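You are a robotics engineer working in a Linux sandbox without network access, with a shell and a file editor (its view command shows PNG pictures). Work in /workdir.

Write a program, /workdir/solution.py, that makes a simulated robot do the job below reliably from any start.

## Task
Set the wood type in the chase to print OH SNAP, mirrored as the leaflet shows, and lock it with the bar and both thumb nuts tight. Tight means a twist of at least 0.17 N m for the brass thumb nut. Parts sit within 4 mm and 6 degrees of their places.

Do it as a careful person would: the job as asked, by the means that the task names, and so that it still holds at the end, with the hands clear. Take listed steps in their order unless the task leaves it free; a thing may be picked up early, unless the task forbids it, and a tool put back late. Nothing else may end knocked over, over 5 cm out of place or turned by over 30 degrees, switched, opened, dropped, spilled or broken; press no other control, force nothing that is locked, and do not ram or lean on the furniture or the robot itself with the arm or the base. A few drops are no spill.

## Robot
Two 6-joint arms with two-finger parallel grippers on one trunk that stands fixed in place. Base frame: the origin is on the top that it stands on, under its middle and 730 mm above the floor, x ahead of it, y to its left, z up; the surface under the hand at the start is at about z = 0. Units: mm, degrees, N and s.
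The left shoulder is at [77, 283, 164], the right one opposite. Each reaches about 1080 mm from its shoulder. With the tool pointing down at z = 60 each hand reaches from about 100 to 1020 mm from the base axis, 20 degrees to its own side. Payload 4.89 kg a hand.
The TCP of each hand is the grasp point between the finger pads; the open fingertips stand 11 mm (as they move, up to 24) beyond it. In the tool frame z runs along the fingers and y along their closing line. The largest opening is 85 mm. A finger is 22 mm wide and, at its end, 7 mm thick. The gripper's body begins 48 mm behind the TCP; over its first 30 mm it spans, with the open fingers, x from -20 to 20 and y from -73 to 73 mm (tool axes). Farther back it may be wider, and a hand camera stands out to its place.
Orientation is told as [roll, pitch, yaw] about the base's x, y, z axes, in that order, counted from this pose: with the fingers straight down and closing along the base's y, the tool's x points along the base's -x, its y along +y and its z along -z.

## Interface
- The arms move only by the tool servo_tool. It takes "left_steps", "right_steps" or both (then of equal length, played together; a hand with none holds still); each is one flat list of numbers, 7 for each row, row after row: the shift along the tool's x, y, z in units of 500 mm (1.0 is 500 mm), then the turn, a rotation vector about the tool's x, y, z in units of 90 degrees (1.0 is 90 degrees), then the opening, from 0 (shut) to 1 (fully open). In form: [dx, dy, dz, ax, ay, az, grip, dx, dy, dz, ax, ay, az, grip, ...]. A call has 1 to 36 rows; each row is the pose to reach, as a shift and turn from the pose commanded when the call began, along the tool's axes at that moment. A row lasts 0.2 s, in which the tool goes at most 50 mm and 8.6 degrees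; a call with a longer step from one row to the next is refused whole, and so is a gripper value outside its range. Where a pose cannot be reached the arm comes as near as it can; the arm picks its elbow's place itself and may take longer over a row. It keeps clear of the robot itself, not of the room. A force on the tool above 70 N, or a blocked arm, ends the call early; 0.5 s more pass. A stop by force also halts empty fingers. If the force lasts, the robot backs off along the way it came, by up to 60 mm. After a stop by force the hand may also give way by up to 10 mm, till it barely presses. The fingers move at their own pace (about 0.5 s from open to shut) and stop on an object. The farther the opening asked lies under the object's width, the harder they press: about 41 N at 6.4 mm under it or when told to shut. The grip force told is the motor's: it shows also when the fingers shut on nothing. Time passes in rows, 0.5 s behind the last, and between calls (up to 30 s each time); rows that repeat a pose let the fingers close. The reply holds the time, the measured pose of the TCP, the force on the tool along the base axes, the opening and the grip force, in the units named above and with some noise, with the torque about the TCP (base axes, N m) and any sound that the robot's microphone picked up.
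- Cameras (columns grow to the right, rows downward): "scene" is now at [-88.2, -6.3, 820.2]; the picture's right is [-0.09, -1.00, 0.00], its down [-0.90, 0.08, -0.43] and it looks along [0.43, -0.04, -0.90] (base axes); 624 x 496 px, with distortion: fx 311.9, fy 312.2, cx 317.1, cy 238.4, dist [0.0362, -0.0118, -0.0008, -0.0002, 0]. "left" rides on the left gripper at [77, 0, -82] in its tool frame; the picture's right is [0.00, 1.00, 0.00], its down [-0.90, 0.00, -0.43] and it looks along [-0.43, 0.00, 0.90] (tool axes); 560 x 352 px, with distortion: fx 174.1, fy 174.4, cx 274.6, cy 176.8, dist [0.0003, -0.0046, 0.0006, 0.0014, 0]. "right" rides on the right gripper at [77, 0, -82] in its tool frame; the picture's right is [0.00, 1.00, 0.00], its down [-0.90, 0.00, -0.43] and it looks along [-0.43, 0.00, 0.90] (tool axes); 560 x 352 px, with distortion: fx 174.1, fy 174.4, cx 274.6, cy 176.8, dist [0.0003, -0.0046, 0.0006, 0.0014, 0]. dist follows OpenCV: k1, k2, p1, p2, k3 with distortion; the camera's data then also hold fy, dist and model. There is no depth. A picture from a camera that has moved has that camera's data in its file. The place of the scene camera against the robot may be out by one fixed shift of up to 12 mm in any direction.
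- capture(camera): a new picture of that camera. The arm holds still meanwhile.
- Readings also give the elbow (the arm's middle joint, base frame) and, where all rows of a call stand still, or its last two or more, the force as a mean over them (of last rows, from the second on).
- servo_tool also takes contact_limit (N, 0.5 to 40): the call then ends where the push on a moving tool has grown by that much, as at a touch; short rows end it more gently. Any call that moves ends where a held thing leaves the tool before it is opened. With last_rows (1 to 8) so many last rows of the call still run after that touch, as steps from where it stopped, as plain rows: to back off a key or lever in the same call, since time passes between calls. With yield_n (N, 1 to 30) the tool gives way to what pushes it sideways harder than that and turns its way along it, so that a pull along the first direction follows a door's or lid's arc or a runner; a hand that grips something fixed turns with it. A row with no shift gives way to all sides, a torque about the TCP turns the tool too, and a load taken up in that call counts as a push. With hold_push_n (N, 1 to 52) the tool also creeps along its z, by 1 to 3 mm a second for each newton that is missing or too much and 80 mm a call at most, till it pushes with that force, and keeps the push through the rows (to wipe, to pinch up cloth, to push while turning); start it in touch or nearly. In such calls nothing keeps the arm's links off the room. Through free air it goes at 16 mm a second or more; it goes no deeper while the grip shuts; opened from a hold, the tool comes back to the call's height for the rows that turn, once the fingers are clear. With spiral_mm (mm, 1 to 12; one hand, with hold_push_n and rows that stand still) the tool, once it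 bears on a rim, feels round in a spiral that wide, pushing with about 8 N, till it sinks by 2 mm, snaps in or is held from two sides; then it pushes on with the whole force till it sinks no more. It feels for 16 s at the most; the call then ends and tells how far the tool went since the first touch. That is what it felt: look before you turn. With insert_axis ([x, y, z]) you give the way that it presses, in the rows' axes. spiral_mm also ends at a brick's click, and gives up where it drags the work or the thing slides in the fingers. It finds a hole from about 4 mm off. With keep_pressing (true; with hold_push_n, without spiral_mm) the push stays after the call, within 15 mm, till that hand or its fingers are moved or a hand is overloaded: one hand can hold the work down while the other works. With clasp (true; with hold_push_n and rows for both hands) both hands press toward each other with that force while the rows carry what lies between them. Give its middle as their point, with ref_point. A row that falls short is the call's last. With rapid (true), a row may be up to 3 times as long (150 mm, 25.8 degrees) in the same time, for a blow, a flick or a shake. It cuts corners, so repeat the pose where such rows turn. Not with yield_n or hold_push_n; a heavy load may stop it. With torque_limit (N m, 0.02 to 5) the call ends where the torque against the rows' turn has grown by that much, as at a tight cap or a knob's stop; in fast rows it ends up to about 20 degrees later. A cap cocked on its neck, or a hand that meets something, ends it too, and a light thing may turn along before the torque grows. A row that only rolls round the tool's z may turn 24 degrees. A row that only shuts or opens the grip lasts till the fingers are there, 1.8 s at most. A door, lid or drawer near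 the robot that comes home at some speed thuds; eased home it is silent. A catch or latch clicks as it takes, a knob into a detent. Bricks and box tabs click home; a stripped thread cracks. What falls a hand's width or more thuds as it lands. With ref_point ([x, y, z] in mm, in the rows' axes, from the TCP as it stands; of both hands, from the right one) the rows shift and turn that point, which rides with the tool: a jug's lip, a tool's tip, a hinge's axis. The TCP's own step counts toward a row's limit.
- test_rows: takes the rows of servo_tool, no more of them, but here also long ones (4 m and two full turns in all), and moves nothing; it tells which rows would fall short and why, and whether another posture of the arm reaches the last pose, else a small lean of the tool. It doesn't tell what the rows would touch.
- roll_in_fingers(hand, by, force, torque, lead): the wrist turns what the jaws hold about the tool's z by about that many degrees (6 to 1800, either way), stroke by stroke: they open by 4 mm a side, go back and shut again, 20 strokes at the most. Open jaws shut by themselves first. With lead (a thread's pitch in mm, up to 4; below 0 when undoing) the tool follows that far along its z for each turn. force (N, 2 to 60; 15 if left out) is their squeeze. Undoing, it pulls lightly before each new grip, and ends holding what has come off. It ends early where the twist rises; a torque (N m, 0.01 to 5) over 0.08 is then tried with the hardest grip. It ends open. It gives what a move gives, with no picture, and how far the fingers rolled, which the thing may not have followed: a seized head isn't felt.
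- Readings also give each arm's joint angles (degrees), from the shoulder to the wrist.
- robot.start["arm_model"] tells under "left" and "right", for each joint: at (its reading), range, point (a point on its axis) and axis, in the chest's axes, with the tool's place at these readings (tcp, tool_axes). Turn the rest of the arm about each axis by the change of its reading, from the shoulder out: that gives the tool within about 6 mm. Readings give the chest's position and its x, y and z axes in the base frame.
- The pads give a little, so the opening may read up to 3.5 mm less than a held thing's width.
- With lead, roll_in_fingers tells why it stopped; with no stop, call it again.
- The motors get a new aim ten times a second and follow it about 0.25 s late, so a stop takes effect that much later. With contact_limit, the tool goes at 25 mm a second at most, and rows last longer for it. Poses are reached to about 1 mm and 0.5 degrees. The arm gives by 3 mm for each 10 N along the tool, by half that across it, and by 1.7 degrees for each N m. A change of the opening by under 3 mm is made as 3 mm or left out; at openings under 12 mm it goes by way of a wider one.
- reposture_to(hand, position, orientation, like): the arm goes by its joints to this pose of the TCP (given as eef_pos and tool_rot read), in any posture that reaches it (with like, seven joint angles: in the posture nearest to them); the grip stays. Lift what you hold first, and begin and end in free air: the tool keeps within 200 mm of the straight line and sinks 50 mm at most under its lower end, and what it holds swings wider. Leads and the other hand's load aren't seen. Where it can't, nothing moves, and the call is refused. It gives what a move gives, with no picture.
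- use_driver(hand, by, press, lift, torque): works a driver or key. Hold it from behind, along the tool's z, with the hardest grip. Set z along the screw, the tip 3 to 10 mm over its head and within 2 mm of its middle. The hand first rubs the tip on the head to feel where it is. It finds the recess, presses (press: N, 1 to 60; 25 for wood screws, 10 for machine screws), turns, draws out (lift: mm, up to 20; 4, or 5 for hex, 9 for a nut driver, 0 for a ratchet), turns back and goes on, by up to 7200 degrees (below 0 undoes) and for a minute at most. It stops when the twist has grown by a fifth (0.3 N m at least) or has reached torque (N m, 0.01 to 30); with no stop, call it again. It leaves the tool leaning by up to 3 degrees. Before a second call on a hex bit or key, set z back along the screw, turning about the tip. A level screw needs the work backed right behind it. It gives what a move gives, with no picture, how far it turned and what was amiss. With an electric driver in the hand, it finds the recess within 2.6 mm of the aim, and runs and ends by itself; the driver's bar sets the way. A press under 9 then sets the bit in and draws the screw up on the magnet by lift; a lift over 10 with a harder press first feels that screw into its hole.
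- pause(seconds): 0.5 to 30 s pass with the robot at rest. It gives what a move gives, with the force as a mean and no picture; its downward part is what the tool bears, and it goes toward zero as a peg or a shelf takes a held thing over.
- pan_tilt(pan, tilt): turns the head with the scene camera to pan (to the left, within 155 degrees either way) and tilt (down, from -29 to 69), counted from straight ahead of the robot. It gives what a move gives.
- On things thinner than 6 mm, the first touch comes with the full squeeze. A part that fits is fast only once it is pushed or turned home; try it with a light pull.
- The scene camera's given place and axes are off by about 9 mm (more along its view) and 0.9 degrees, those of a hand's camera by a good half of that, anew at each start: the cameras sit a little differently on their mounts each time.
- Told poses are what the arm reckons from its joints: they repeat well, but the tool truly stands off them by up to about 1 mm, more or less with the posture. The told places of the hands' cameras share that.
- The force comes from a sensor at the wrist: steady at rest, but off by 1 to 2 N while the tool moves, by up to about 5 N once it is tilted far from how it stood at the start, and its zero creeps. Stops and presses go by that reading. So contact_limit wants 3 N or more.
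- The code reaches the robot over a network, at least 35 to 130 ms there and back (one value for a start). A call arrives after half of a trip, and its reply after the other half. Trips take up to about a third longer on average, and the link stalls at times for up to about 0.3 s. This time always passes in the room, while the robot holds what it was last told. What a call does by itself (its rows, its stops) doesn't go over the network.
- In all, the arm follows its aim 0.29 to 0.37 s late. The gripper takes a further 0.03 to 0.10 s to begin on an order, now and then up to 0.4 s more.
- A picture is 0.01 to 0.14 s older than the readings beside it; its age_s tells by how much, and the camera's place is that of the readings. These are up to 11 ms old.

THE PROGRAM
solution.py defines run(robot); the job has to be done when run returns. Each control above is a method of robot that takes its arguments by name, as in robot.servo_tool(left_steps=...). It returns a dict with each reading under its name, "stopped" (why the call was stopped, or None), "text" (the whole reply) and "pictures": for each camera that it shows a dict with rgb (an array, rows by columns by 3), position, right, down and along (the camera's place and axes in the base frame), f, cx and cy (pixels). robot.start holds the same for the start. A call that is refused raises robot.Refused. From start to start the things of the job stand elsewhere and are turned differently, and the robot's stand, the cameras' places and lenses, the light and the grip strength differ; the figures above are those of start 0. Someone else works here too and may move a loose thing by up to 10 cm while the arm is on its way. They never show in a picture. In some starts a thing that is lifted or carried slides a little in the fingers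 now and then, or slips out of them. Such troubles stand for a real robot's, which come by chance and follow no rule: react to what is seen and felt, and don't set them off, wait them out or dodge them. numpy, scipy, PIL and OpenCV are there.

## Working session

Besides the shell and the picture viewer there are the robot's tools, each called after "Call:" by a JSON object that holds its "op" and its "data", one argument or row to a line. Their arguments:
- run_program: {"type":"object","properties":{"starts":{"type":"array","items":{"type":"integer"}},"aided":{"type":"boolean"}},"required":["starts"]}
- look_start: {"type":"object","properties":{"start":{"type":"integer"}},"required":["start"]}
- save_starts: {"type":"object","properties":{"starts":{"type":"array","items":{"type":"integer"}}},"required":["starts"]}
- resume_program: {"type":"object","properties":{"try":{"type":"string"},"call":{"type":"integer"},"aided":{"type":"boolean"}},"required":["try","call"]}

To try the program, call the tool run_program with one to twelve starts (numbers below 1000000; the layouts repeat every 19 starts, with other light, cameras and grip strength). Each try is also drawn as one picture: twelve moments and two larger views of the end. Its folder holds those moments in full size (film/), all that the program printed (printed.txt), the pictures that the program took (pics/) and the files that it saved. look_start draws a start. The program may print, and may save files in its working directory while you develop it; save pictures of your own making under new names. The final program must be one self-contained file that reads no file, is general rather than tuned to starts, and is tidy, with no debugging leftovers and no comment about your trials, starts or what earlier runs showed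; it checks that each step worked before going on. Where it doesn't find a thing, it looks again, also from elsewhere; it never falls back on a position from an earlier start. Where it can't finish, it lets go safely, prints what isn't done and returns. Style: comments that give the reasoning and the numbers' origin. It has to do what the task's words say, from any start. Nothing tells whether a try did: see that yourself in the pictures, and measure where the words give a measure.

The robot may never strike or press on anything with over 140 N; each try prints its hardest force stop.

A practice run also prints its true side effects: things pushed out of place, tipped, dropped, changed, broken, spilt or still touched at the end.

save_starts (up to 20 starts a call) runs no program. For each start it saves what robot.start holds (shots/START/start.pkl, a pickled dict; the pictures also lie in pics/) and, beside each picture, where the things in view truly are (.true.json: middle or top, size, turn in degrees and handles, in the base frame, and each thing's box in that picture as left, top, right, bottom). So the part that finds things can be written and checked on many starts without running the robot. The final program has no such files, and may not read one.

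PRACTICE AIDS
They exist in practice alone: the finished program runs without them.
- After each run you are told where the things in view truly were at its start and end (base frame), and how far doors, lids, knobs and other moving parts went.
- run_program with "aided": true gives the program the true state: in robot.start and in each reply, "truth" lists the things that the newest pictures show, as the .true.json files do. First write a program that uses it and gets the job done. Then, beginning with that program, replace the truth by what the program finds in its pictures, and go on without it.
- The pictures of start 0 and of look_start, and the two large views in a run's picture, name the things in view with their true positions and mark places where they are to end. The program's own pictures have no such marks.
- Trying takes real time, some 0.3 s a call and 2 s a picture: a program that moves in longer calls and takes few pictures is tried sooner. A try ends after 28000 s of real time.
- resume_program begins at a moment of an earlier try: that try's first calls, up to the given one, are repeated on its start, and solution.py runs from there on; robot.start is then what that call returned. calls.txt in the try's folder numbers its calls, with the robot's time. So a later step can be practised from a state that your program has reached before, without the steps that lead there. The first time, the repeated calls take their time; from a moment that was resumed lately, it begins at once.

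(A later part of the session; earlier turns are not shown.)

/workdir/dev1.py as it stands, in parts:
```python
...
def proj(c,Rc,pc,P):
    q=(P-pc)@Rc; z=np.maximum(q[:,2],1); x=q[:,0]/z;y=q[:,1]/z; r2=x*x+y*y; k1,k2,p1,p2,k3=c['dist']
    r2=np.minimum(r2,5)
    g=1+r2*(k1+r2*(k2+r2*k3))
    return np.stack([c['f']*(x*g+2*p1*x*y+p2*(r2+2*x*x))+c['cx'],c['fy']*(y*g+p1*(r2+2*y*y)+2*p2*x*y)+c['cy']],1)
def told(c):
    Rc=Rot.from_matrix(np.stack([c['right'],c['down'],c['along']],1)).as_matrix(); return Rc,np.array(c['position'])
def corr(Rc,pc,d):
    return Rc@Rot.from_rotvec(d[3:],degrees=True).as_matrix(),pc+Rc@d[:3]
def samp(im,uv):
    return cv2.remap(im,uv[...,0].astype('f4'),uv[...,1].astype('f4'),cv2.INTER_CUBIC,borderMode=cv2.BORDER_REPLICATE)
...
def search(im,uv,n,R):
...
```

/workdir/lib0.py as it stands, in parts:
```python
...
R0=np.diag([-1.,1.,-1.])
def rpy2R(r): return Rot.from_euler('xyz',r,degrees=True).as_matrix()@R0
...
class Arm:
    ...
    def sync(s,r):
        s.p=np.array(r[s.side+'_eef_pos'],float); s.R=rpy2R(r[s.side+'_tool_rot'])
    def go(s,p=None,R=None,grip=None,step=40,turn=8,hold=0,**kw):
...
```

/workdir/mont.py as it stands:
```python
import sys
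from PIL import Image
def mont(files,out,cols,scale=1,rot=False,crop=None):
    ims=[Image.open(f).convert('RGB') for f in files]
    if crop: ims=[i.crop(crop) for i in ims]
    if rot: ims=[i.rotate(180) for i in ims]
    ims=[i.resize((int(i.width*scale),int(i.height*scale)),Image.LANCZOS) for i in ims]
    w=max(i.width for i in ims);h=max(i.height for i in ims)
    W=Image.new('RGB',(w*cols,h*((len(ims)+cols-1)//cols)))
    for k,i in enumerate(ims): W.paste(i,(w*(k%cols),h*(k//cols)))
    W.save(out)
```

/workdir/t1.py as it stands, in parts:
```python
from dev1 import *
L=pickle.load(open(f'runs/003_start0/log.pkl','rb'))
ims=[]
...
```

View /workdir/v/a.png

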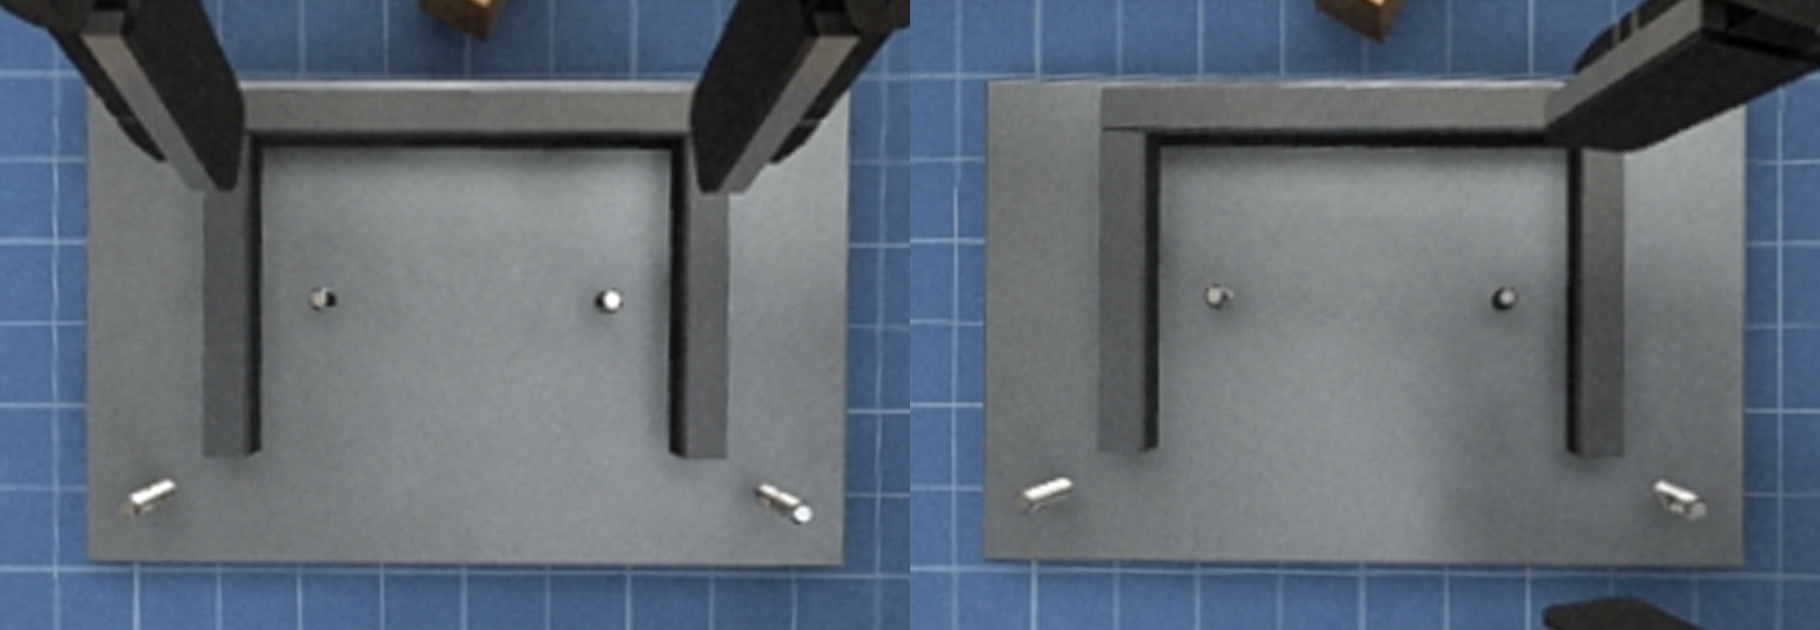

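```bash
cd /workdir; cat > t2.py <<'E'
from dev1 import *
import sys
def edges(g):
    wi,wo,bi,bo,fe,h,th=g
    E=[]
    def e(a,b,n1,n2): E.append((a,b,n1,n2))
    U=(0,0,1)
    e((-110,-70,0),(110,-70,0),U,U);e((-110,70,0),(110,70,0),U,U)
    for s in(-1,1):
        e((s*110,-70,0),(s*110,70,0),U,U)
        e((s*wi,fe,h),(s*wi,bi,h),U,U); e((s*wo,fe,h),(s*wo,bo,h),U,U); e((s*wi,fe,h),(s*wo,fe,h),U,U)
        e((s*wi,fe,0),(s*wi,bi,0),(-s,0,0),None); e((s*wo,fe,0),(s*wo,bo,0),(s*1,0,0),None); e((s*wi,fe,0),(s*wo,fe,0),(0,-1,0),None)
    e((-wi,bi,h),(wi,bi,h),U,U);e((-wo,bo,h),(wo,bo,h),U,U);e((-wi,bi,0),(wi,bi,0),(0,-1,0),None);e((-wo,bo,0),(wo,bo,0),(0,1,0),None)
    return E
g0=np.array([59.3,71.3,50,62,-36.5,10,6.])
NS=[max(2,int(np.linalg.norm(np.subtract(e[0],e[1]))/5)) for e in edges(g0)]
def pts(g):
    P=[];T=[];N=[];I=[]
    for k,((a,b,n1,n2),n) in enumerate(zip(edges(g),NS)):
        a=np.array(a,float);b=np.array(b,float);t=(np.arange(n)+0.8)/(n+0.6)
        P.append(a+(b-a)*t[:,None]);T.append(np.tile((b-a)/np.linalg.norm(b-a),(n,1)));N.append(np.tile(n1,(n,1)));I+=[k]*n
    return np.vstack(P),np.vstack(T),np.vstack(N),np.array(I)
def hidden(P,C,g):
    wi,wo,bi,bo,fe,h,th=g; H=np.zeros(len(P),bool)
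    for lo,hi in(((-wo,bi,0),(wo,bo,h)),((wi,fe,0),(wo,bo,h)),((-wo,fe,0),(-wi,bo,h))):
        d=C-P+1e-9; a=(np.array(lo)+.2-P)/d;b=(np.array(hi)-.2-P)/d
        H|=(np.minimum(a,b).max(1)<np.maximum(a,b).min(1))&(np.maximum(a,b).min(1)>0)
    return H
def fmask(c):
    m=np.zeros((352,560),np.uint8)
    cv2.fillPoly(m,[np.array([(0,290),(100,240),(150,235),(175,192),(225,192),(225,280),(325,280),(325,192),(375,192),(400,235),(450,240),(560,290),(560,352),(0,352)])],1)
    m[:6]=1;m[:,:6]=1;m[:,-6:]=1
    return m
def Tobj(x):
    return Rot.from_euler('xyz',[x[4],x[5],x[3]],degrees=True).as_matrix(),x[:3]
def match(c,Rc,pc,x,g,R):
    P,T,N,I=pts(g);Ro,po=Tobj(x);C=Ro.T@(pc-po)
    v=C-P;v/=np.linalg.norm(v,axis=1)[:,None]
    ok=((v*N).sum(1)>0.25)&~hidden(P,C,g)
    uv=proj(c,Rc,pc,P@Ro.T+po);t=proj(c,Rc,pc,(P+T*.1)@Ro.T+po)-uv;t/=np.linalg.norm(t,axis=1)[:,None];n=np.stack([-t[:,1],t[:,0]],1)
    ok&=(uv[:,0]>0)&(uv[:,0]<559)&(uv[:,1]>0)&(uv[:,1]<351)
    i=np.where(ok)[0];i=i[fmask(c)[uv[i,1].astype(int),uv[i,0].astype(int)]==0]
    o,m=search(c['f32'],uv[i],n[i],R);k=m>10
    return i[k],(uv[i]+n[i]*o[:,None])[k],n[i][k]
if __name__=='__main__':
  OUT={}
  for run,y in(('003_start0',-30),('003_start22',-80)):
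   for side in('right','left'):
    L=[l for l in pickle.load(open(f'runs/{run}/log.pkl','rb')) if l['side']==side and l['tag']=='chase']
    for l in L: l['pic']['f32']=l['pic']['rgb'].astype('f4')
    z=np.r_[370,y,17,-90,0,0,np.zeros(6),g0[:6]]
    for R in(10,6,3,2,2):
        M=[match(l['pic'],*corr(*told(l['pic']),z[6:12]),z[:6],np.r_[z[12:],6],R) for l in L]
        def res(z):
            P=pts(np.r_[z[12:],6])[0];Ro,po=Tobj(z[:6]);W=P@Ro.T+po
            return np.concatenate([((proj(l['pic'],*corr(*told(l['pic']),z[6:12]),W[i])-uv)*n).sum(1) for l,(i,uv,n) in zip(L,M)]+[(z[12:]-g0[:6])*(100 if R>3 else 0.01)])
        z=least_squares(res,z,loss='cauchy',f_scale=R/5,max_nfev=8).x
    print(run,side,z[:6],z[6:12],z[12:],np.median(abs(res(z))))
    g=np.r_[z[12:],6];W=pts(g)[0]@Tobj(z[:6])[0].T+z[:3];D=[];RS=[];cams=[]
    for l in L:
        Rc,pc=corr(*told(l['pic']),z[6:12]);d=np.zeros(6)
        for R in(2,2):
            i,uv,n=match(l['pic'],*corr(Rc,pc,d),z[:6],g,R)
            f=lambda d:np.r_[((proj(l['pic'],*corr(Rc,pc,d),W[i])-uv)*n).sum(1),d[3:]*10]
            d=least_squares(f,d,loss='cauchy',f_scale=.4).x
        p=np.array(l['read'][side+'_eef_pos']);Rt=rpy2R(l['read'][side+'_tool_rot'])
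        D.append(np.r_[Rc@d[:3],Rc@d[3:],told(l['pic'])[1]-p-Rt@[77,0,-82],p-l['cmd'][0]]);RS.append(np.median(abs(f(d))));cams.append(corr(Rc,pc,d))
    D=np.array(D);print(' per-view std',D.std(0),np.median(RS)); print(' corr with cam-tcp',[round(np.corrcoef(D[:,k],D[:,6+k])[0,1],2) for k in range(3)],'with tcp-cmd',[round(np.corrcoef(D[:,k],D[:,9+k])[0,1],2) for k in range(3)])
    OUT[run,side]=(z,cams)
  pickle.dump(OUT,open('ba.pkl','wb'))
E
time python3 t2.py
```

```text
003_start0 right [370.192 -31.109  21.349 -89.903   0.025  -0.15 ] [ 0.801  4.298 -6.552  0.487  0.308 -0.405] [ 58.994  71.071  50.945  62.369 -37.139  12.29 ] 0.24729591180626093
 per-view std [0.176 0.238 0.351 0.071 0.036 0.044 0.15  0.192 0.173 0.324 0.285 0.251] 0.16133066906153287
 corr with cam-tcp [np.float64(-0.07), np.float64(-0.44), np.float64(-0.38)] with tcp-cmd [np.float64(-0.11), np.float64(0.05), np.float64(0.11)]
003_start0 left [369.871 -31.296  21.241 -90.032   0.184  -0.128] [ 2.713 -0.38   1.397 -0.106  0.339 -0.122] [ 59.198  72.396  50.441  58.075 -37.153   0.181] 0.22080406840214456
 per-view std [0.372 0.738 0.299 0.123 0.117 0.027 0.233 0.229 0.149 0.292 0.291 0.271] 0.13335928233932084
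 corr with cam-tcp [np.float64(0.18), np.float64(-0.37), np.float64(-0.11)] with tcp-cmd [np.float64(-0.02), np.float64(-0.15), np.float64(0.13)]
003_start22 right [369.006 -80.798  21.789 -89.921  -0.048  -0.034] [-0.16   5.069 -2.306 -0.181  0.636  0.17 ] [ 58.906  71.211  50.904  62.578 -37.041  11.735] 0.27743876492149255
 per-view std [0.498 0.539 0.346 0.135 0.137 0.08  0.206 0.199 0.122 0.304 0.26  0.272] 0.19270199713619987
 corr with cam-tcp [np.float64(0.26), np.float64(0.38), np.float64(-0.11)] with tcp-cmd [np.float64(0.02), np.float64(0.15), np.float64(-0.49)]
003_start22 left [369.674 -80.928  21.067 -89.961   0.043  -0.022] [-1.298  0.97   2.324  0.572  0.568  0.133] [ 59.227  71.031  50.368  69.907 -37.264   0.247] 0.22214815185519954
 per-view std [0.638 0.567 0.512 0.165 0.205 0.063 0.245 0.204 0.154 0.278 0.246 0.269] 0.14608148872530186
 corr with cam-tcp [np.float64(-0.2), np.float64(0.11), np.float64(0.16)] with tcp-cmd [np.float64(-0.16), np.float64(-0.16), np.float64(0.18)]
real	0m13.258s
user	0m22.305s
sys	0m0.244s
```

```bash
cd /workdir; sed -i 's/g0=np.array(\[59.3,71.3,50,62,-36.5,10,6.\])/g0=np.array([59.,71.,50.8,62.8,-37.1,12,6.])/; s/np.r_\[370,y,17,/np.r_[370,y,21,/' t2.py; export OMP_NUM_THREADS=1; time python3 t2.py
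cat > t3.py <<'E'
from t2 import *
O=pickle.load(open('ba.pkl','rb'));run='003_start0';side='left'
z,cams=O[run,side]
L=[l for l in pickle.load(open(f'runs/{run}/log.pkl','rb')) if l['side']==side and l['tag']=='chase']
ims=[]
for k in (3,11):
    c=L[k]['pic'];c['f32']=c['rgb'].astype('f4');g=np.r_[z[12:],6]
    i,uv,n=match(c,*cams[k],z[:6],g,2);W=pts(g)[0]@Tobj(z[:6])[0].T+z[:3];p=proj(c,*cams[k],W[i])
    im=cv2.resize(c['rgb'],None,fx=4,fy=4,interpolation=cv2.INTER_CUBIC)
    for a,b,nn in zip(p,uv,n):
        r=(b-a)@nn
        cv2.line(im,tuple(((a+.5)*4).astype(int)),tuple(((a+.5+nn*r*5)*4).astype(int)),(255,0,0),1);cv2.circle(im,tuple(((a+.5)*4).astype(int)),1,(0,255,0),-1)
    ims.append(im[:1000,650:1650])
cv2.imwrite('v/a.png',np.hstack(ims)[...,::-1])
E
python3 t3.py
```

```text
003_start0 right [370.192 -31.109  21.354 -89.904   0.027  -0.15 ] [ 0.799  4.304 -6.555  0.488  0.308 -0.404] [ 58.998  71.069  50.935  62.364 -37.133  12.296] 0.24620162922081384
 per-view std [0.174 0.235 0.351 0.07  0.036 0.043 0.15  0.192 0.173 0.324 0.285 0.251] 0.1600926312747648
 corr with cam-tcp [np.float64(-0.07), np.float64(-0.44), np.float64(-0.38)] with tcp-cmd [np.float64(-0.11), np.float64(0.05), np.float64(0.11)]
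003_start0 left [369.888 -31.335  20.934 -90.001   0.048  -0.1  ] [ 2.627 -0.665  1.563 -0.181  0.361 -0.157] [ 59.155  71.059  50.82   62.374 -37.211  12.195] 0.2428210861359092
 per-view std [0.283 0.373 0.288 0.112 0.064 0.031 0.233 0.229 0.149 0.292 0.291 0.271] 0.16220906763770457
 corr with cam-tcp [np.float64(-0.14), np.float64(0.27), np.float64(-0.05)] with tcp-cmd [np.float64(-0.17), np.float64(-0.27), np.float64(0.23)]
003_start22 right [369.006 -80.8    21.792 -89.921  -0.046  -0.033] [-0.162  5.071 -2.308 -0.18   0.637  0.17 ] [ 58.912  71.205  50.899  62.547 -37.045  11.749] 0.27811069065922006
 per-view std [0.508 0.532 0.347 0.134 0.14  0.081 0.206 0.199 0.122 0.304 0.26  0.272] 0.19293204226692062
 corr with cam-tcp [np.float64(0.26), np.float64(0.38), np.float64(-0.12)] with tcp-cmd [np.float64(0.02), np.float64(0.15), np.float64(-0.49)]
003_start22 left [369.667 -80.888  20.89  -89.986  -0.021  -0.058] [-1.131  0.764  2.435  0.506  0.535  0.13 ] [ 59.084  71.119  50.983  62.319 -37.263  11.953] 0.2510098012769484
 per-view std [0.693 0.572 0.384 0.153 0.232 0.082 0.245 0.204 0.154 0.278 0.246 0.269] 0.17976334838653102
 corr with cam-tcp [np.float64(-0.38), np.float64(0.36), np.float64(-0.04)] with tcp-cmd [np.float64(0.08), np.float64(-0.2), np.float64(0.13)]
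real	0m13.377s
user	0m13.191s
sys	0m0.176s
```

View /workdir/v/a.png

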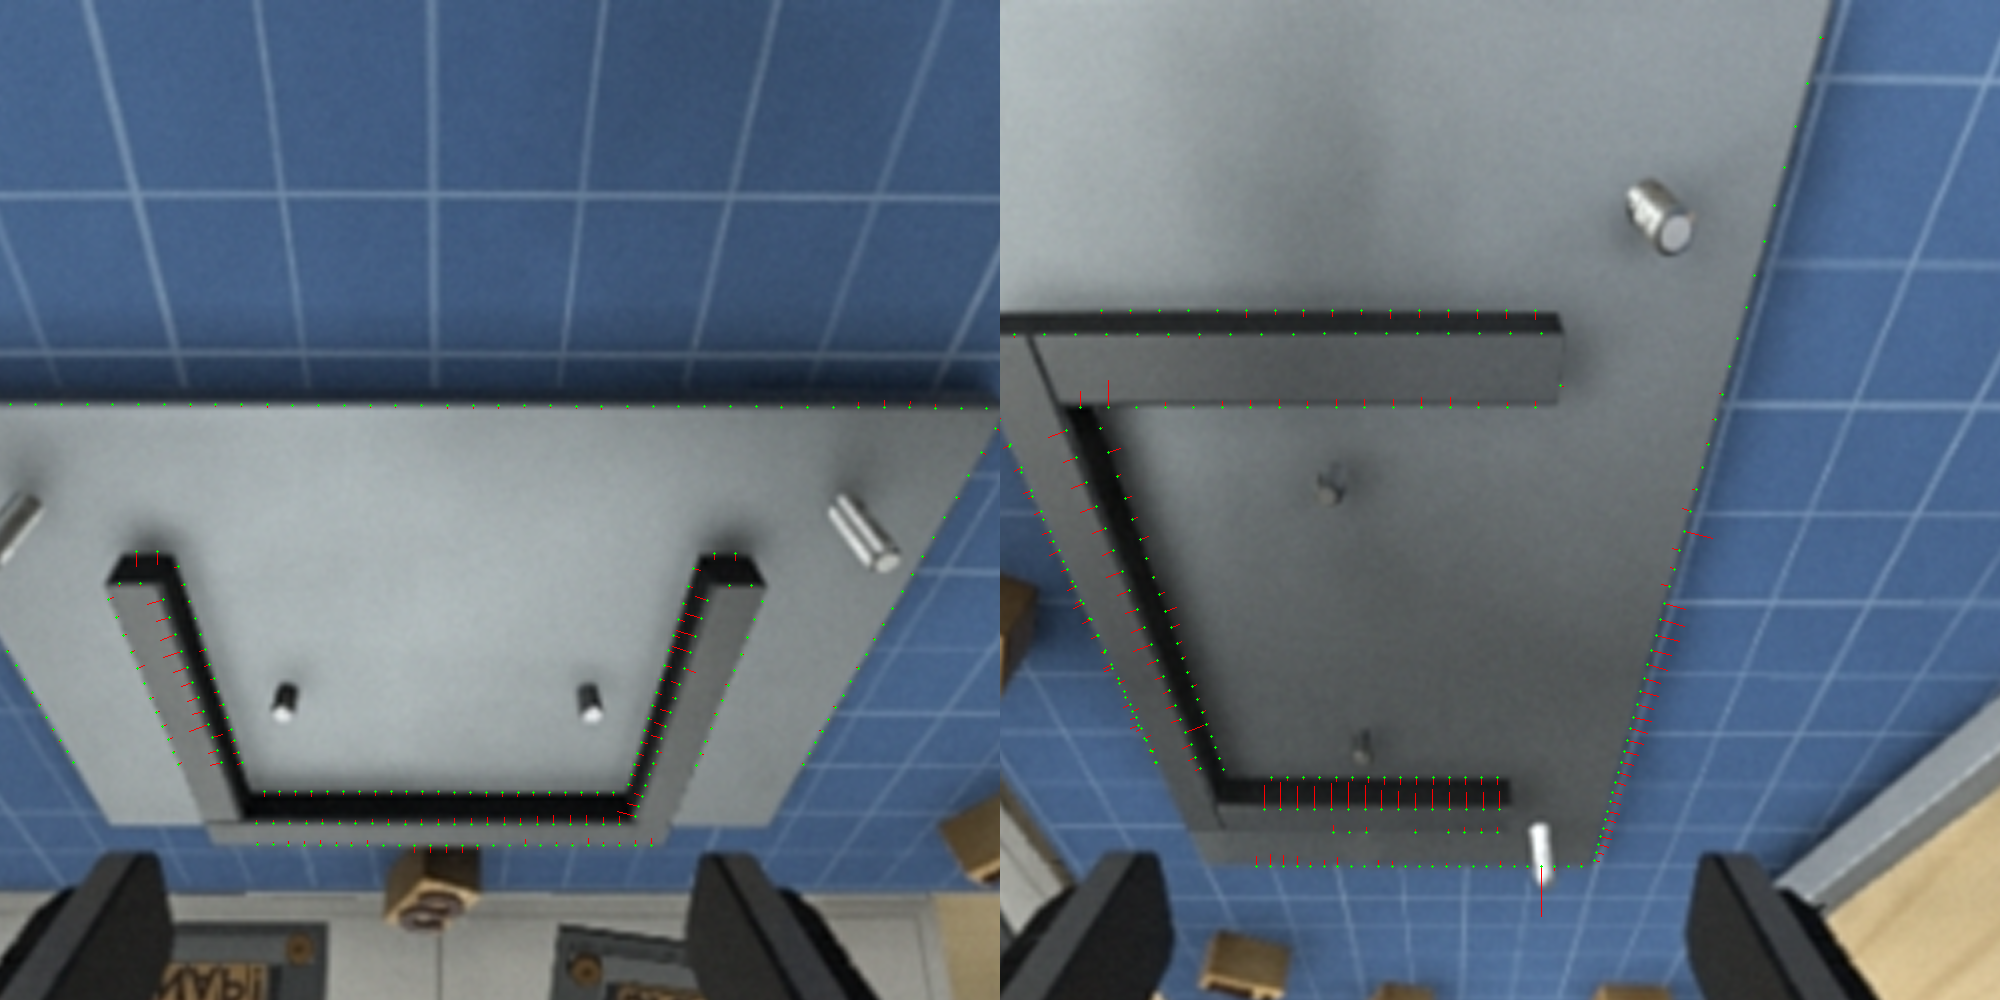

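```bash
cd /workdir; cat > kin0.py <<'E'
SIDE={'left':1,'right':-1}
def ik(side,p,R):
    s=SIDE[side];b=np.array([60,420.*s,164]);z=R[:,2];W=p-242*z-b;r=np.hypot(W[0],W[1])
    if r<136: return None
    th=np.arctan2(W[1],W[0])+s*np.arcsin(134/r)
    e=np.array([np.cos(th),np.sin(th),0]);n=np.array([-e[1],e[0],0])
    a=np.cross(z,n);a/=np.linalg.norm(a)
    u,v=(W-100*a)@e,(W-100*a)[2];c=(u*u+v*v-425**2-392**2)/(2*425*392)
    if abs(c)>1: return None
    q4=np.arccos(c);q2=np.arctan2(u,v)-np.arctan2(392*np.sin(q4),425+392*c)
    q5=q2+q4-np.arctan2(-a[2],a@e)
    q6=np.arccos(s*z@n)
    q7=s*np.arctan2(R[:,1]@a,-R[:,0]@a)
    return np.degrees([-s*th,q2,q4,q5,q6,-q7])
E
cat lib0.py kin0.py > solution.py; cat >> solution.py <<'E'
def run(robot):
    A=Arm(robot,'right'); L=Arm(robot,'left')
    A.go([380,-30,300]); L.go([420,560,300])
    A.go([400,-130,200],rpy2R([0,0,0])); L.go([400,170,200],rpy2R([0,0,0]))
    L.go([400,120,200],rpy2R([0,-50,-90]),hold=2); robot.capture(camera='left')
    A.go(grip=0.45,hold=4); A.go(R=rpy2R([0,0,90]),hold=2); robot.capture(camera='left')
    A.go(R=rpy2R([0,0,-90]),hold=2); robot.capture(camera='left')
    A.go(R=R0,grip=1); L.go([400,250,250],R0); L.go([420,560,300])
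    A.go([330,-50,250],rpy2R([0,0,170])); A.go(R=rpy2R([0,-45,170]),hold=2); robot.capture(camera='right')
    A.go(R=rpy2R([0,0,170])); A.go([380,-100,250],rpy2R([0,0,90])); A.go(R=rpy2R([0,-40,90]),hold=2); robot.capture(camera='right')
    A.go(R=R0)
    rng=np.random.default_rng(0);log=[]
    for park,pyaw in (([420,560,300],0),([60,850,400],90),([400,250,560],0)):
        r=L.go(park,rpy2R([0,0,pyaw]),hold=2)
        r=A.go([380,-200,200],R0,hold=2)
        for k in range(260):
            p=np.array([rng.uniform(20,330),rng.uniform(-520,-150) if k%2 and pyaw==0 and park[1]>500 else rng.uniform(-150,480),rng.uniform(30,120)])
            yaw=rng.uniform(-100,180);t=rng.normal(size=2)*15*(k%3>0)
            R=rpy2R([0,0,yaw])@Rot.from_rotvec([t[0],t[1],0],degrees=True).as_matrix()
            d=A.R.T@(p-A.p); w=Rot.from_matrix(A.R.T@R).as_rotvec(degrees=True)
            rows=[];N=24
            for i in range(1,N+1): rows+=list(d*i/N/500)+list(w*i/N/90)+[1]
            t=robot.test_rows(right_steps=[float(x) for x in rows])['text']
            log.append((A.p.copy(),A.R.copy(),d,w,t,L.p.copy(),L.R.copy()))
        L.go([420,560,400],R0)
    pickle.dump(log,open('log.pkl','wb'))
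E
cat > t4.py <<'E'
from dev1 import *
exec(open('kin0.py').read())
L=pickle.load(open(f'runs/003_start0/log.pkl','rb'))
for l in L[2::6]:
    s=l['side'];print(s,ik(s,np.array(l['read'][s+'_eef_pos']),rpy2R(l['read'][s+'_tool_rot'])).round(1),l['read'][s+'_joint angles'])
D=np.array([np.r_[l['pic']['position']-l['cmd'][0]-l['cmd'][1]@[77,0,-82],l['read'][l['side']+'_eef_pos']-l['cmd'][0]] for l in L[:28]]);print(D.std(0))
E
python3 t4.py
```

```text
right [ 29.1  19.  104.3 105.7  99.6  27.5] [29.1, 19.0, 0.0, 104.2, 105.6, 80.4, 27.5]
right [ 36.1   4.7 118.6 123.1  89.9 125.9] [36.1, 4.7, 0.0, 118.6, 123.1, 90.1, 125.9]
right [ 36.7   4.4 118.9 123.2  90.  166.5] [36.7, 4.4, 0.0, 118.9, 123.3, 90.0, 166.5]
right [ 47.5  21.6 101.2 108.   76.7 -40.6] [47.5, 21.6, 0.0, 101.2, 108.0, 103.3, -40.6]
right [  37.7    5.   118.3  123.2   90.  -142.2] [37.7, 5.0, 0.0, 118.3, 123.2, 90.0, -142.2]
right [ 20.  -13.3 135.1 121.9  89.8  20. ] [20.0, -13.3, 0.0, 135.1, 121.9, 90.2, 20.0]
left [ 48.8  26.6  92.5 103.9  76.9  50.6] [48.7, 26.5, 0.0, 92.5, 103.9, 103.1, 50.6]
left [ 49.   22.9  96.8 104.4  76.9 140.6] [49.0, 23.0, 0.0, 96.7, 104.4, 103.1, 140.7]
left [ 42.5  21.2 107.  128.2  90.2  -2.6] [42.5, 21.2, 0.0, 107.1, 128.3, 89.8, -2.6]
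left [ 53.3  14.2 119.3 145.8  74.3 -38.6] [53.3, 14.2, 0.0, 119.3, 145.8, 105.8, -38.6]
left [ 28.6  -6.4 129.6 123.2  90.1  28.7] [28.6, -6.4, 0.0, 129.6, 123.2, 89.9, 28.7]
[0.333 0.295 0.274 0.324 0.285 0.251]
```

Call:
{"op": "run_program", "data": {
  "starts": [0]
}}

```text
start 0: the program ran to its end; ended at 130 s after 811 calls; force stops 0; side effects: none; picture: runs/004_start0/film.png
truly, at the start (base frame, mm): gingerbread man block middle [256.0, -369.0, 23.0], turned -141.0 degrees; letter o block middle [377.0, 221.0, 23.0], turned 159.0 degrees; letter h block middle [381.0, -437.0, 17.0], turned 167.0 degrees; snowflake block middle [242.0, 378.0, 17.0], turned -90.0 degrees; letter s block middle [475.0, -33.0, 23.0], turned -118.0 degrees; letter n block middle [204.0, 240.0, 23.0], turned -110.0 degrees; letter a block middle [366.0, 334.0, 23.0], turned -123.0 degrees; letter p block middle [193.0, -121.0, 23.0], turned -158.0 degrees; exclamation mark block middle [441.0, 161.0, 23.0], turned -122.0 degrees; line spacer middle [457.0, 288.0, 17.0], turned 111.0 degrees; locking bar middle [186.0, 14.0, 16.0], turned 68.0 degrees; brass thumb nut middle [337.0, -225.0, 16.0], turned 18.0 degrees; brass thumb nut middle [308.0, -434.0, 5.0], turned 111.0 degrees; wood type greeting leaflet middle [610.0, -30.0, 133.0], turned -90.0 degrees; printing chase middle [370.0, -30.0, 27.0], turned -90.0 degrees; letter e block middle [345.0, -280.0, 23.0], turned -83.0 degrees
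truly, at the end (base frame, mm): gingerbread man block middle [256.0, -369.0, 23.0], turned -141.0 degrees; letter o block middle [377.0, 221.0, 23.0], turned 159.0 degrees; letter h block middle [381.0, -437.0, 17.0], turned 167.0 degrees; letter s block middle [475.0, -33.0, 23.0], turned -118.0 degrees; letter n block middle [204.0, 240.0, 23.0], turned -110.0 degrees; letter a block middle [366.0, 334.0, 23.0], turned -123.0 degrees; letter p block middle [193.0, -121.0, 23.0], turned -158.0 degrees; exclamation mark block middle [441.0, 161.0, 23.0], turned -122.0 degrees; line spacer middle [457.0, 288.0, 17.0], turned 111.0 degrees; locking bar middle [186.0, 14.0, 16.0], turned 68.0 degrees; brass thumb nut middle [337.0, -225.0, 16.0], turned 18.0 degrees; brass thumb nut middle [308.0, -434.0, 5.0], turned 111.0 degrees; letter e block middle [345.0, -280.0, 23.0], turned -83.0 degrees; printing chase middle [370.0, -30.0, 27.0], turned -90.0 degrees; blue project board middle [345.0, -30.0, 6.0], turned -90.0 degrees; wood type greeting leaflet middle [610.0, -30.0, 133.0], turned -90.0 degrees
```

```bash
cd /workdir; python3 -c "
from mont import *; import glob,pickle,re,collections
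f=sorted(glob.glob('runs/004_start0/pics/*.png'))[3:]; print(f)
mont(f,'v/a.png',3,1.1,True)
L=pickle.load(open('runs/004_start0/log.pkl','rb'))
print(collections.Counter(re.sub(r'-?\d+\.?\d*','#',l[4].split('(')[-1].split(';')[0]) for l in L))
"
```

```text
['runs/004_start0/pics/008_left.png', 'runs/004_start0/pics/012_left.png', 'runs/004_start0/pics/015_left.png', 'runs/004_start0/pics/023_right.png', 'runs/004_start0/pics/028_right.png']
Counter({'every row is in reach': 459, 'row #: the arm would meet the other arm': 199, "row #: the arm would meet the robot's body": 118, '# is at the shoulder)': 3, 'row #: the arm is stretched': 1})
```

View /workdir/v/a.png

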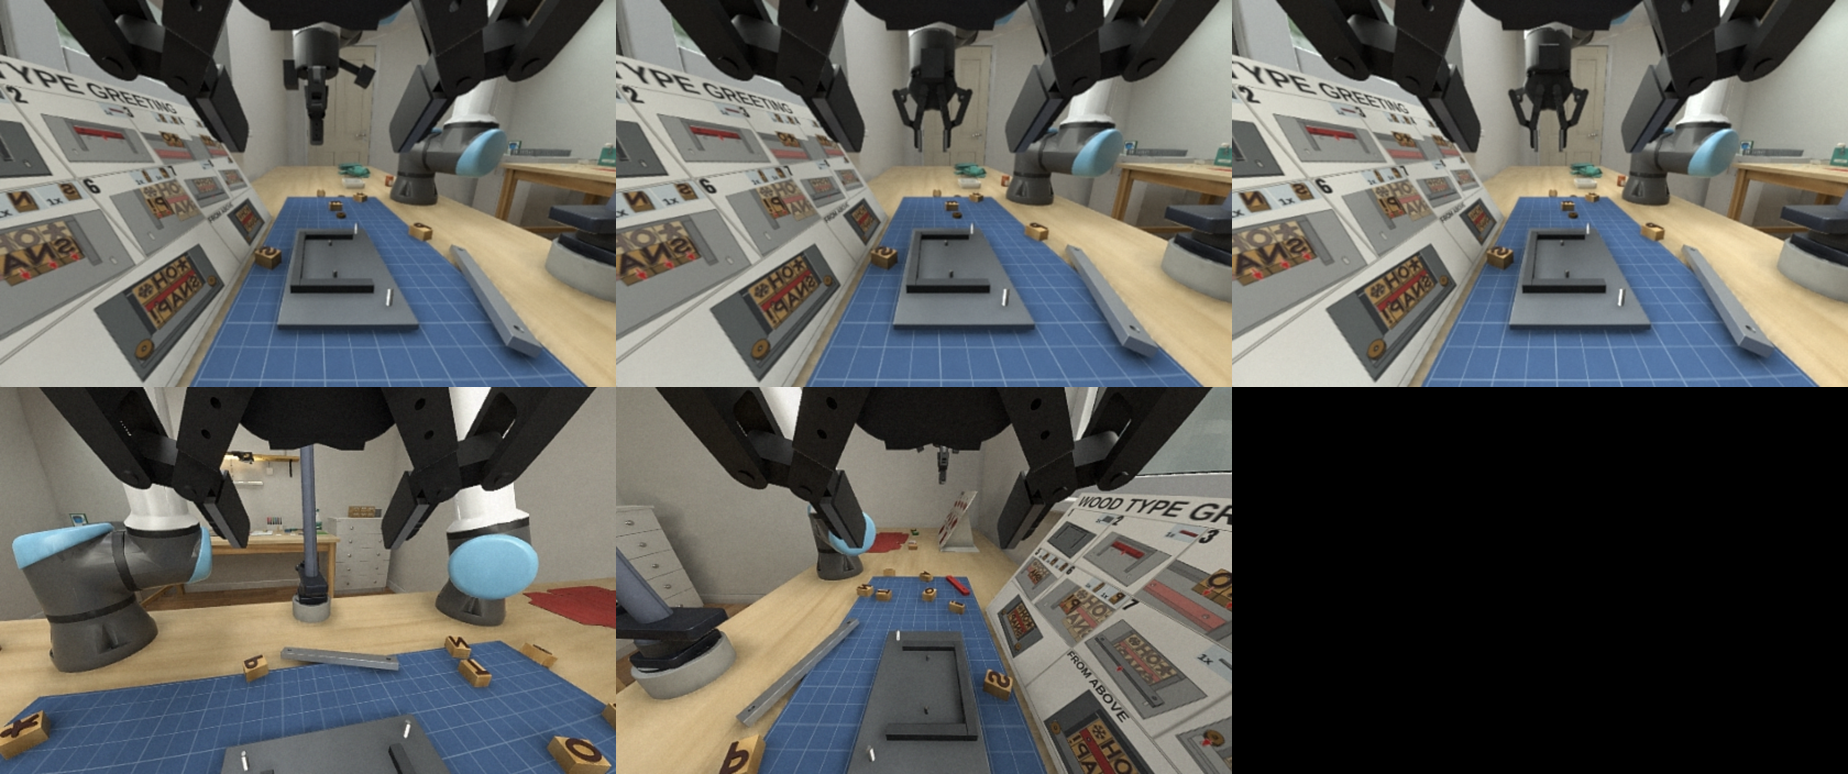

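```bash
cd /workdir; sed -i 's/q6=np.arccos(s\*z@n)/q6=np.arccos(-s*z@n)/' kin0.py; cat > t5.py <<'E'
from dev1 import *
import json
from PIL import Image
ims=[]
for k,yaw in (('008',0),('012',90)):
    c=json.load(open(f'runs/004_start0/pics/{k}_left.json'));c['rgb']=np.array(Image.open(f'runs/004_start0/pics/{k}_left.png').convert('RGB'))
    Rc,pc=corr(*told(c),np.array([2.627,-0.665,1.563,-0.181,0.361,-0.157]))
    s=4;Z,X=np.meshgrid(np.arange(170,-40,-1/s),np.arange(110,-110,-1/s),indexing='ij')
    uv=proj(c,Rc,pc,np.stack([400+X.ravel(),-131+0*X.ravel(),200+Z.ravel()],1)).reshape(X.shape+(2,))
    im=(255*(samp(c['rgb'],uv)/255)**0.6).astype('u1')
    for v in range(-100,101,20): cv2.line(im,(int((110-v)*s),0),(int((110-v)*s),840),(255,0,0) if v==0 else (0,160,0),1)
    for v in range(-20,161,20): cv2.line(im,(0,int((170-v)*s)),(880,int((170-v)*s)),(255,0,0) if v==0 else (0,160,0),1)
    ims.append(im)
cv2.imwrite('v/a.png',np.hstack(ims)[...,::-1])
E
python3 t5.py
```

```text
(no output)
```

View /workdir/v/a.png

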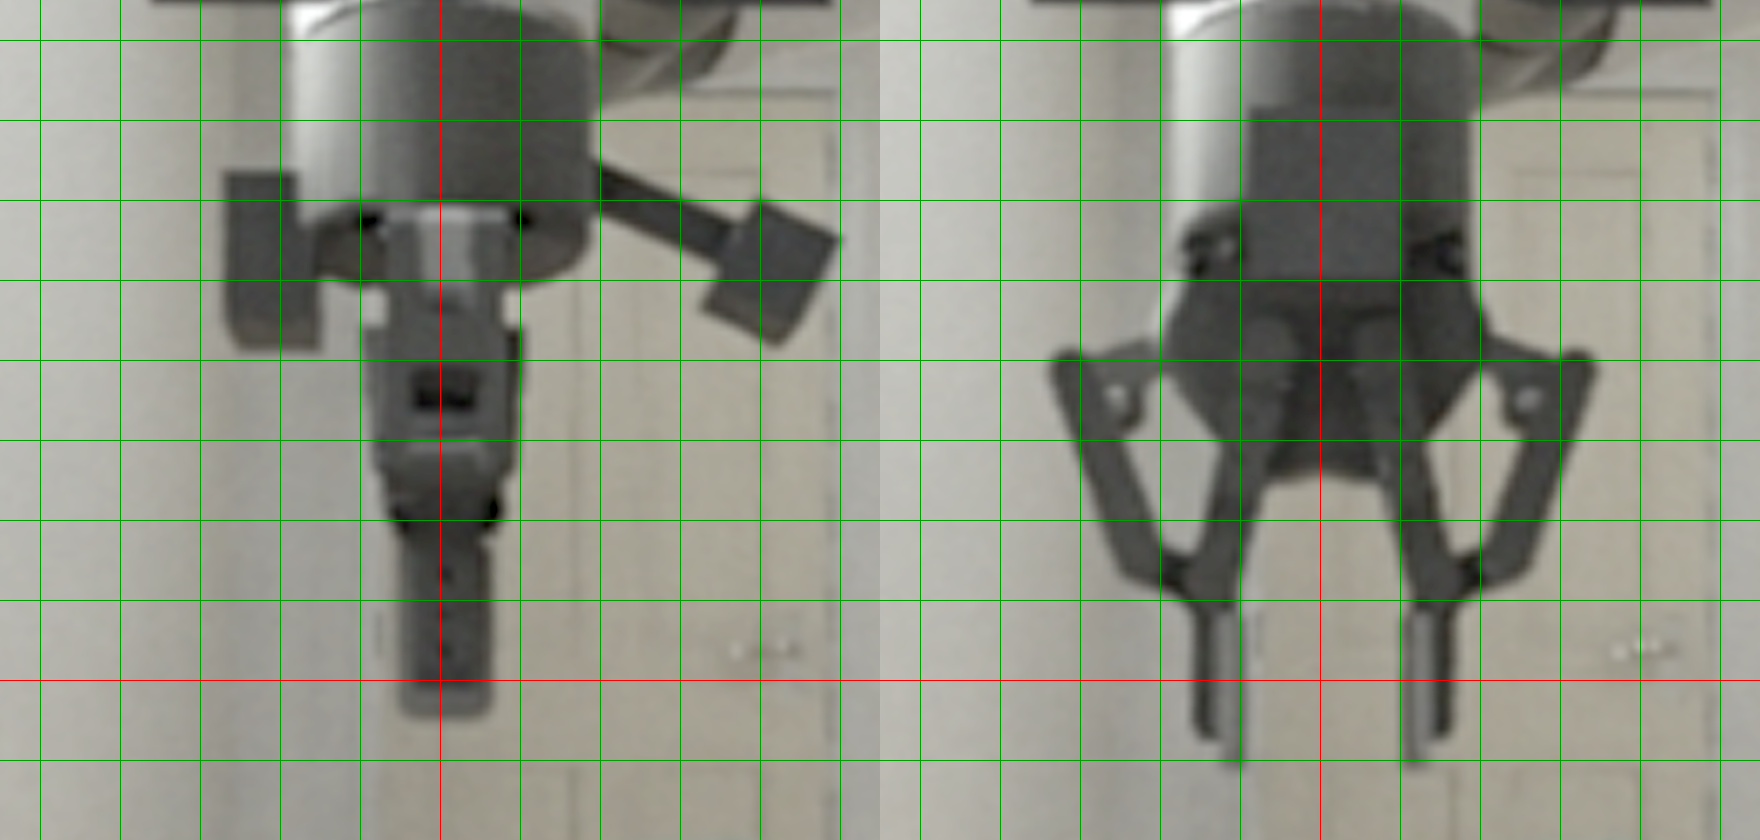

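```bash
cd /workdir; cat > t6.py <<'E'
from dev1 import *
import re
exec(open('kin0.py').read())
Z=np.array([0,0,1.])
def caps(side,p,R):
    q=ik(side,p,R)
    if q is None: return None
    s=SIDE[side];th=-s*np.radians(q[0]);e=np.array([np.cos(th),np.sin(th),0]);i=-s*np.array([-e[1],e[0],0]);b=np.array([60,420.*s,164])
    u=np.sin(np.radians(q[1]))*e+np.cos(np.radians(q[1]))*Z;el=b+425*u
    f=np.sin(np.radians(q[1]+q[2]))*e+np.cos(np.radians(q[1]+q[2]))*Z;w1=el+392*f
    W=p-242*R[:,2];w2=w1+134*i
    T=lambda *v:p+R@np.array(v,float)
    return {'base':(b-Z*150,b+20*Z,62),'sh':(b+38*i,b+158*i,60),'up':(b+138*i,el+138*i-25*u,50),'el':(el+27*i,el+147*i,55),'fo':(el+7*i,w1+7*i,38),
     'w1':(w1-13*i,w1+127*i,40),'w2':(w2,W,40),'w3':(W-20*R[:,2],T(0,0,-110),40),'g':(T(0,-55,-60),T(0,55,-60),20),'f1':(T(0,50,-30),T(0,48,5),10),'f2':(T(0,-50,-30),T(0,-48,5),10),'cam':(T(40,0,-115),T(82,0,-100),22)}
def sd(a,b):
    t=np.linspace(0,1,15)[:,None];P=a[0]+(a[1]-a[0])*t;d=b[1]-b[0];u=np.clip((P-b[0])@d/(d@d),0,1)
    return np.linalg.norm(P-b[0]-u[:,None]*d,axis=1).min()-a[2]-b[2]
MAST={'foot':(np.array([0,0,0.]),np.array([0,0,40.]),55),'pole':(np.array([0,0,0.]),np.array([0,0,900.]),40)}
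L=pickle.load(open('runs/004_start0/log.pkl','rb'))
from collections import defaultdict
S=defaultdict(list);OK=defaultdict(list)
def clear(p,R,o):
    c=caps('right',p,R)
    if c is None: return None
    D={}
    for k in c:
        if k in('base','sh'): continue
        for j in o: D['other',k,j]=sd(c[k],o[j])
        for j in MAST: D['body',k,j]=sd(c[k],MAST[j])
    for k in('w1','w2','w3','g','f1','f2','cam'):
        for j in('base','sh','up'): D['body',k,j]=sd(c[k],c[j])
    return D
for p0,R0_,d,w,t,lp,lR in L:
    o=caps('left',lp,lR);pose=lambda i:(p0+R0_@d*i/24,R0_@Rot.from_rotvec(w*i/24,degrees=True).as_matrix())
    m=re.search(r'\(row (\d+): the arm would meet the (\w+).*?short by ([\d.]+)',t)
    if m:
        k=int(m[1]);D=clear(*pose(k),o)
        if D is None: continue
        D={a:v for a,v in D.items() if (a[0]=='other')==(m[2]=='other')};a=min(D,key=D.get);S[a].append(round(D[a]));k-=1
    elif 'every' in t: k=24
    else: print(t[:200]);continue
    D=clear(*pose(k),o)
    if D: a=min(D,key=D.get);OK[a].append(round(D[a]))
for a in sorted(S): print(a,len(S[a]),'bad',sorted(S[a])[-6:],'median',np.median(S[a]),'ok',sorted(OK[a])[:5])
E
python3 t6.py
```

```text
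right hand would fall short: row 21, 22, 23, 24 (row 21: joint 6 at its end (1 is at the shoulder); short by 4.0 mm and 2.0 degrees; another posture of the arm reaches the last pose)
right hand would fall short: row 23, 24 (row 23: the arm is stretched; short by 8.0 mm and 1.0 degrees; no clear posture reaches the last pose from here; it does with the tool turned by [25.0, 14.0, -
right hand would fall short: row 23, 24 (row 23: joint 3 at its end (1 is at the shoulder); short by 11.0 mm and 1.0 degrees; no clear posture reaches the last pose from here; it does with the tool tu
right hand would fall short: row 24 (row 24: joint 3 at its end (1 is at the shoulder); short by 18.0 mm and 4.0 degrees; no clear posture reaches the last pose from here; it does with the tool turned
('body', 'cam', 'pole') 7 bad [-49, -49, -44, -42, -36, -30] median -44.0 ok [-48, -47, -43, -40, -37]
('body', 'cam', 'sh') 24 bad [10, 14, 14, 15, 16, 21] median 6.5 ok [9, 16, 16, 17, 17]
('body', 'el', 'pole') 8 bad [-45, -41, -34, -2, 7, 44] median -37.5 ok [-48, -43, -42, -37, -35]
('body', 'f1', 'foot') 1 bad [-15] median -15.0 ok [-4, 2, 3, 4, 18]
('body', 'f1', 'sh') 3 bad [19, 20, 31] median 20.0 ok [41]
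('body', 'f2', 'foot') 2 bad [-14, -5] median -9.5 ok [4, 15, 60, 95, 142]
('body', 'fo', 'pole') 1 bad [46] median 46.0 ok [5, 27, 36, 46]
('body', 'g', 'pole') 7 bad [-41, -29, -24, -23, -15, -12] median -24.0 ok [-25, -22, -21, -20, -20]
('body', 'g', 'sh') 25 bad [24, 25, 25, 26, 26, 30] median 17.0 ok [14, 18, 24, 26, 27]
('body', 'w1', 'base') 17 bad [30, 30, 31, 32, 33, 35] median 28.0 ok [35, 35, 36, 36, 36]
('body', 'w1', 'pole') 1 bad [-8] median -8.0 ok [-23, 12]
('body', 'w2', 'pole') 17 bad [-43, -38, -34, -30, -26, -13] median -50.0 ok [-73, -72, -71, -66, -64]
('body', 'w3', 'pole') 4 bad [-75, -67, -58, -14] median -62.5 ok [-53, -44, -35, -35, -21]
('other', 'cam', 'base') 8 bad [-7, -3, -2, -2, 5, 8] median -2.5 ok [9, 12, 15, 21, 22]
('other', 'cam', 'sh') 37 bad [13, 14, 15, 16, 16, 18] median 2.0 ok [-1, 3, 6, 7, 8]
('other', 'cam', 'up') 15 bad [18, 18, 19, 20, 20, 28] median 15.0 ok [25, 25, 25, 32, 33]
('other', 'f1', 'base') 2 bad [9, 11] median 10.0 ok [24, 32]
('other', 'f1', 'sh') 5 bad [1, 15, 19, 20, 29] median 19.0 ok [17, 34, 37, 46]
('other', 'f2', 'sh') 1 bad [7] median 7.0 ok [32]
('other', 'g', 'base') 13 bad [13, 13, 14, 15, 15, 21] median 11.0 ok [16, 24, 24, 25, 26]
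('other', 'g', 'sh') 74 bad [19, 20, 20, 21, 21, 25] median 5.0 ok [5, 5, 8, 8, 8]
('other', 'w3', 'base') 7 bad [4, 10, 13, 15, 15, 28] median 13.0 ok [34, 37, 41, 51]
('other', 'w3', 'sh') 9 bad [9, 14, 15, 18, 18, 24] median 14.0 ok [21, 21, 25, 27, 34]
('other', 'w3', 'up') 28 bad [6, 7, 20, 21, 31, 32] median -3.0 ok [1, 9, 11, 12, 12]
```

```bash
cd /workdir; cat lib0.py kin0.py > solution.py; cat >> solution.py <<'E'
def run(robot):
    np.set_printoptions(suppress=True,precision=2,linewidth=200)
    A=Arm(robot,'right'); L=Arm(robot,'left')
    A.go([380,-30,300]); L.go([420,560,300])
    R=rpy2R([0,0,90]);A.go([360,-30,110],R,hold=2)
    Rm=Rot.from_euler('xyz',[-25.5,0,90],degrees=True).as_matrix()
    def rep(tag,r,cam=False):
        p=np.array(r['right_eef_pos']);Rr=rpy2R(r['right_tool_rot']);s=''
        if cam:
            c=robot.capture(camera='right')['pictures']['right'];Rc=Rot.from_matrix(np.stack([c['right'],c['down'],c['along']],1)).as_matrix()@Rm.T
            s='cam %s %s'%(c['position']-Rc@[77,0,-82]-A.p,Rot.from_matrix(Rc@A.R.T).as_rotvec(degrees=True))
        print(tag,p-A.p,Rot.from_matrix(Rr@A.R.T).as_rotvec(degrees=True),s)
    rep('hold',A.go(hold=2),1);rep('pause',robot.pause(seconds=2),1)
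    for k in range(4): rep('x+.2',A.go(A.p+[.2,0,0],hold=1),1)
    for k in range(3): rep('x-.2',A.go(A.p-[.2,0,0],hold=1),1)
    for k in range(3): rep('yaw.1',A.go(R=Rot.from_euler('z',.1,degrees=True).as_matrix()@A.R,hold=1),1)
    for k in range(4): rep('z-3',A.go(A.p-[0,0,3],hold=1),1)
    for k in range(3): rep('z-10',A.go(A.p-[0,0,10],hold=1),1)
    for k in range(2):
        A.go(A.p+[0,0,50]);rep('back',A.go(A.p-[0,0,50],hold=1),1)
    for k in range(2):
        A.go(A.p+[50,0,0]);rep('backx',A.go(A.p-[50,0,0],hold=1),1)
    for g in (1,0.5,0.25):
        A.go([280,-190,50],R,grip=g,hold=3)
        r=A.go([280,-190,15],step=1.2,contact_limit=4);print(r['text'] if g==1 else '',r['right_eef_pos'],r['right_force'],r['right_finger_gap'])
        r=A.go(hold=2);print('  hold',r['right_eef_pos'],r['right_force'])
        for k in range(3):
            r=A.go(A.p+[0,0,.5],hold=2);print('  up',A.p,r['right_eef_pos'],r['right_force'])
        rep('free',A.go(A.p+[0,0,10],hold=2))
E
```

```text
(no output)
```

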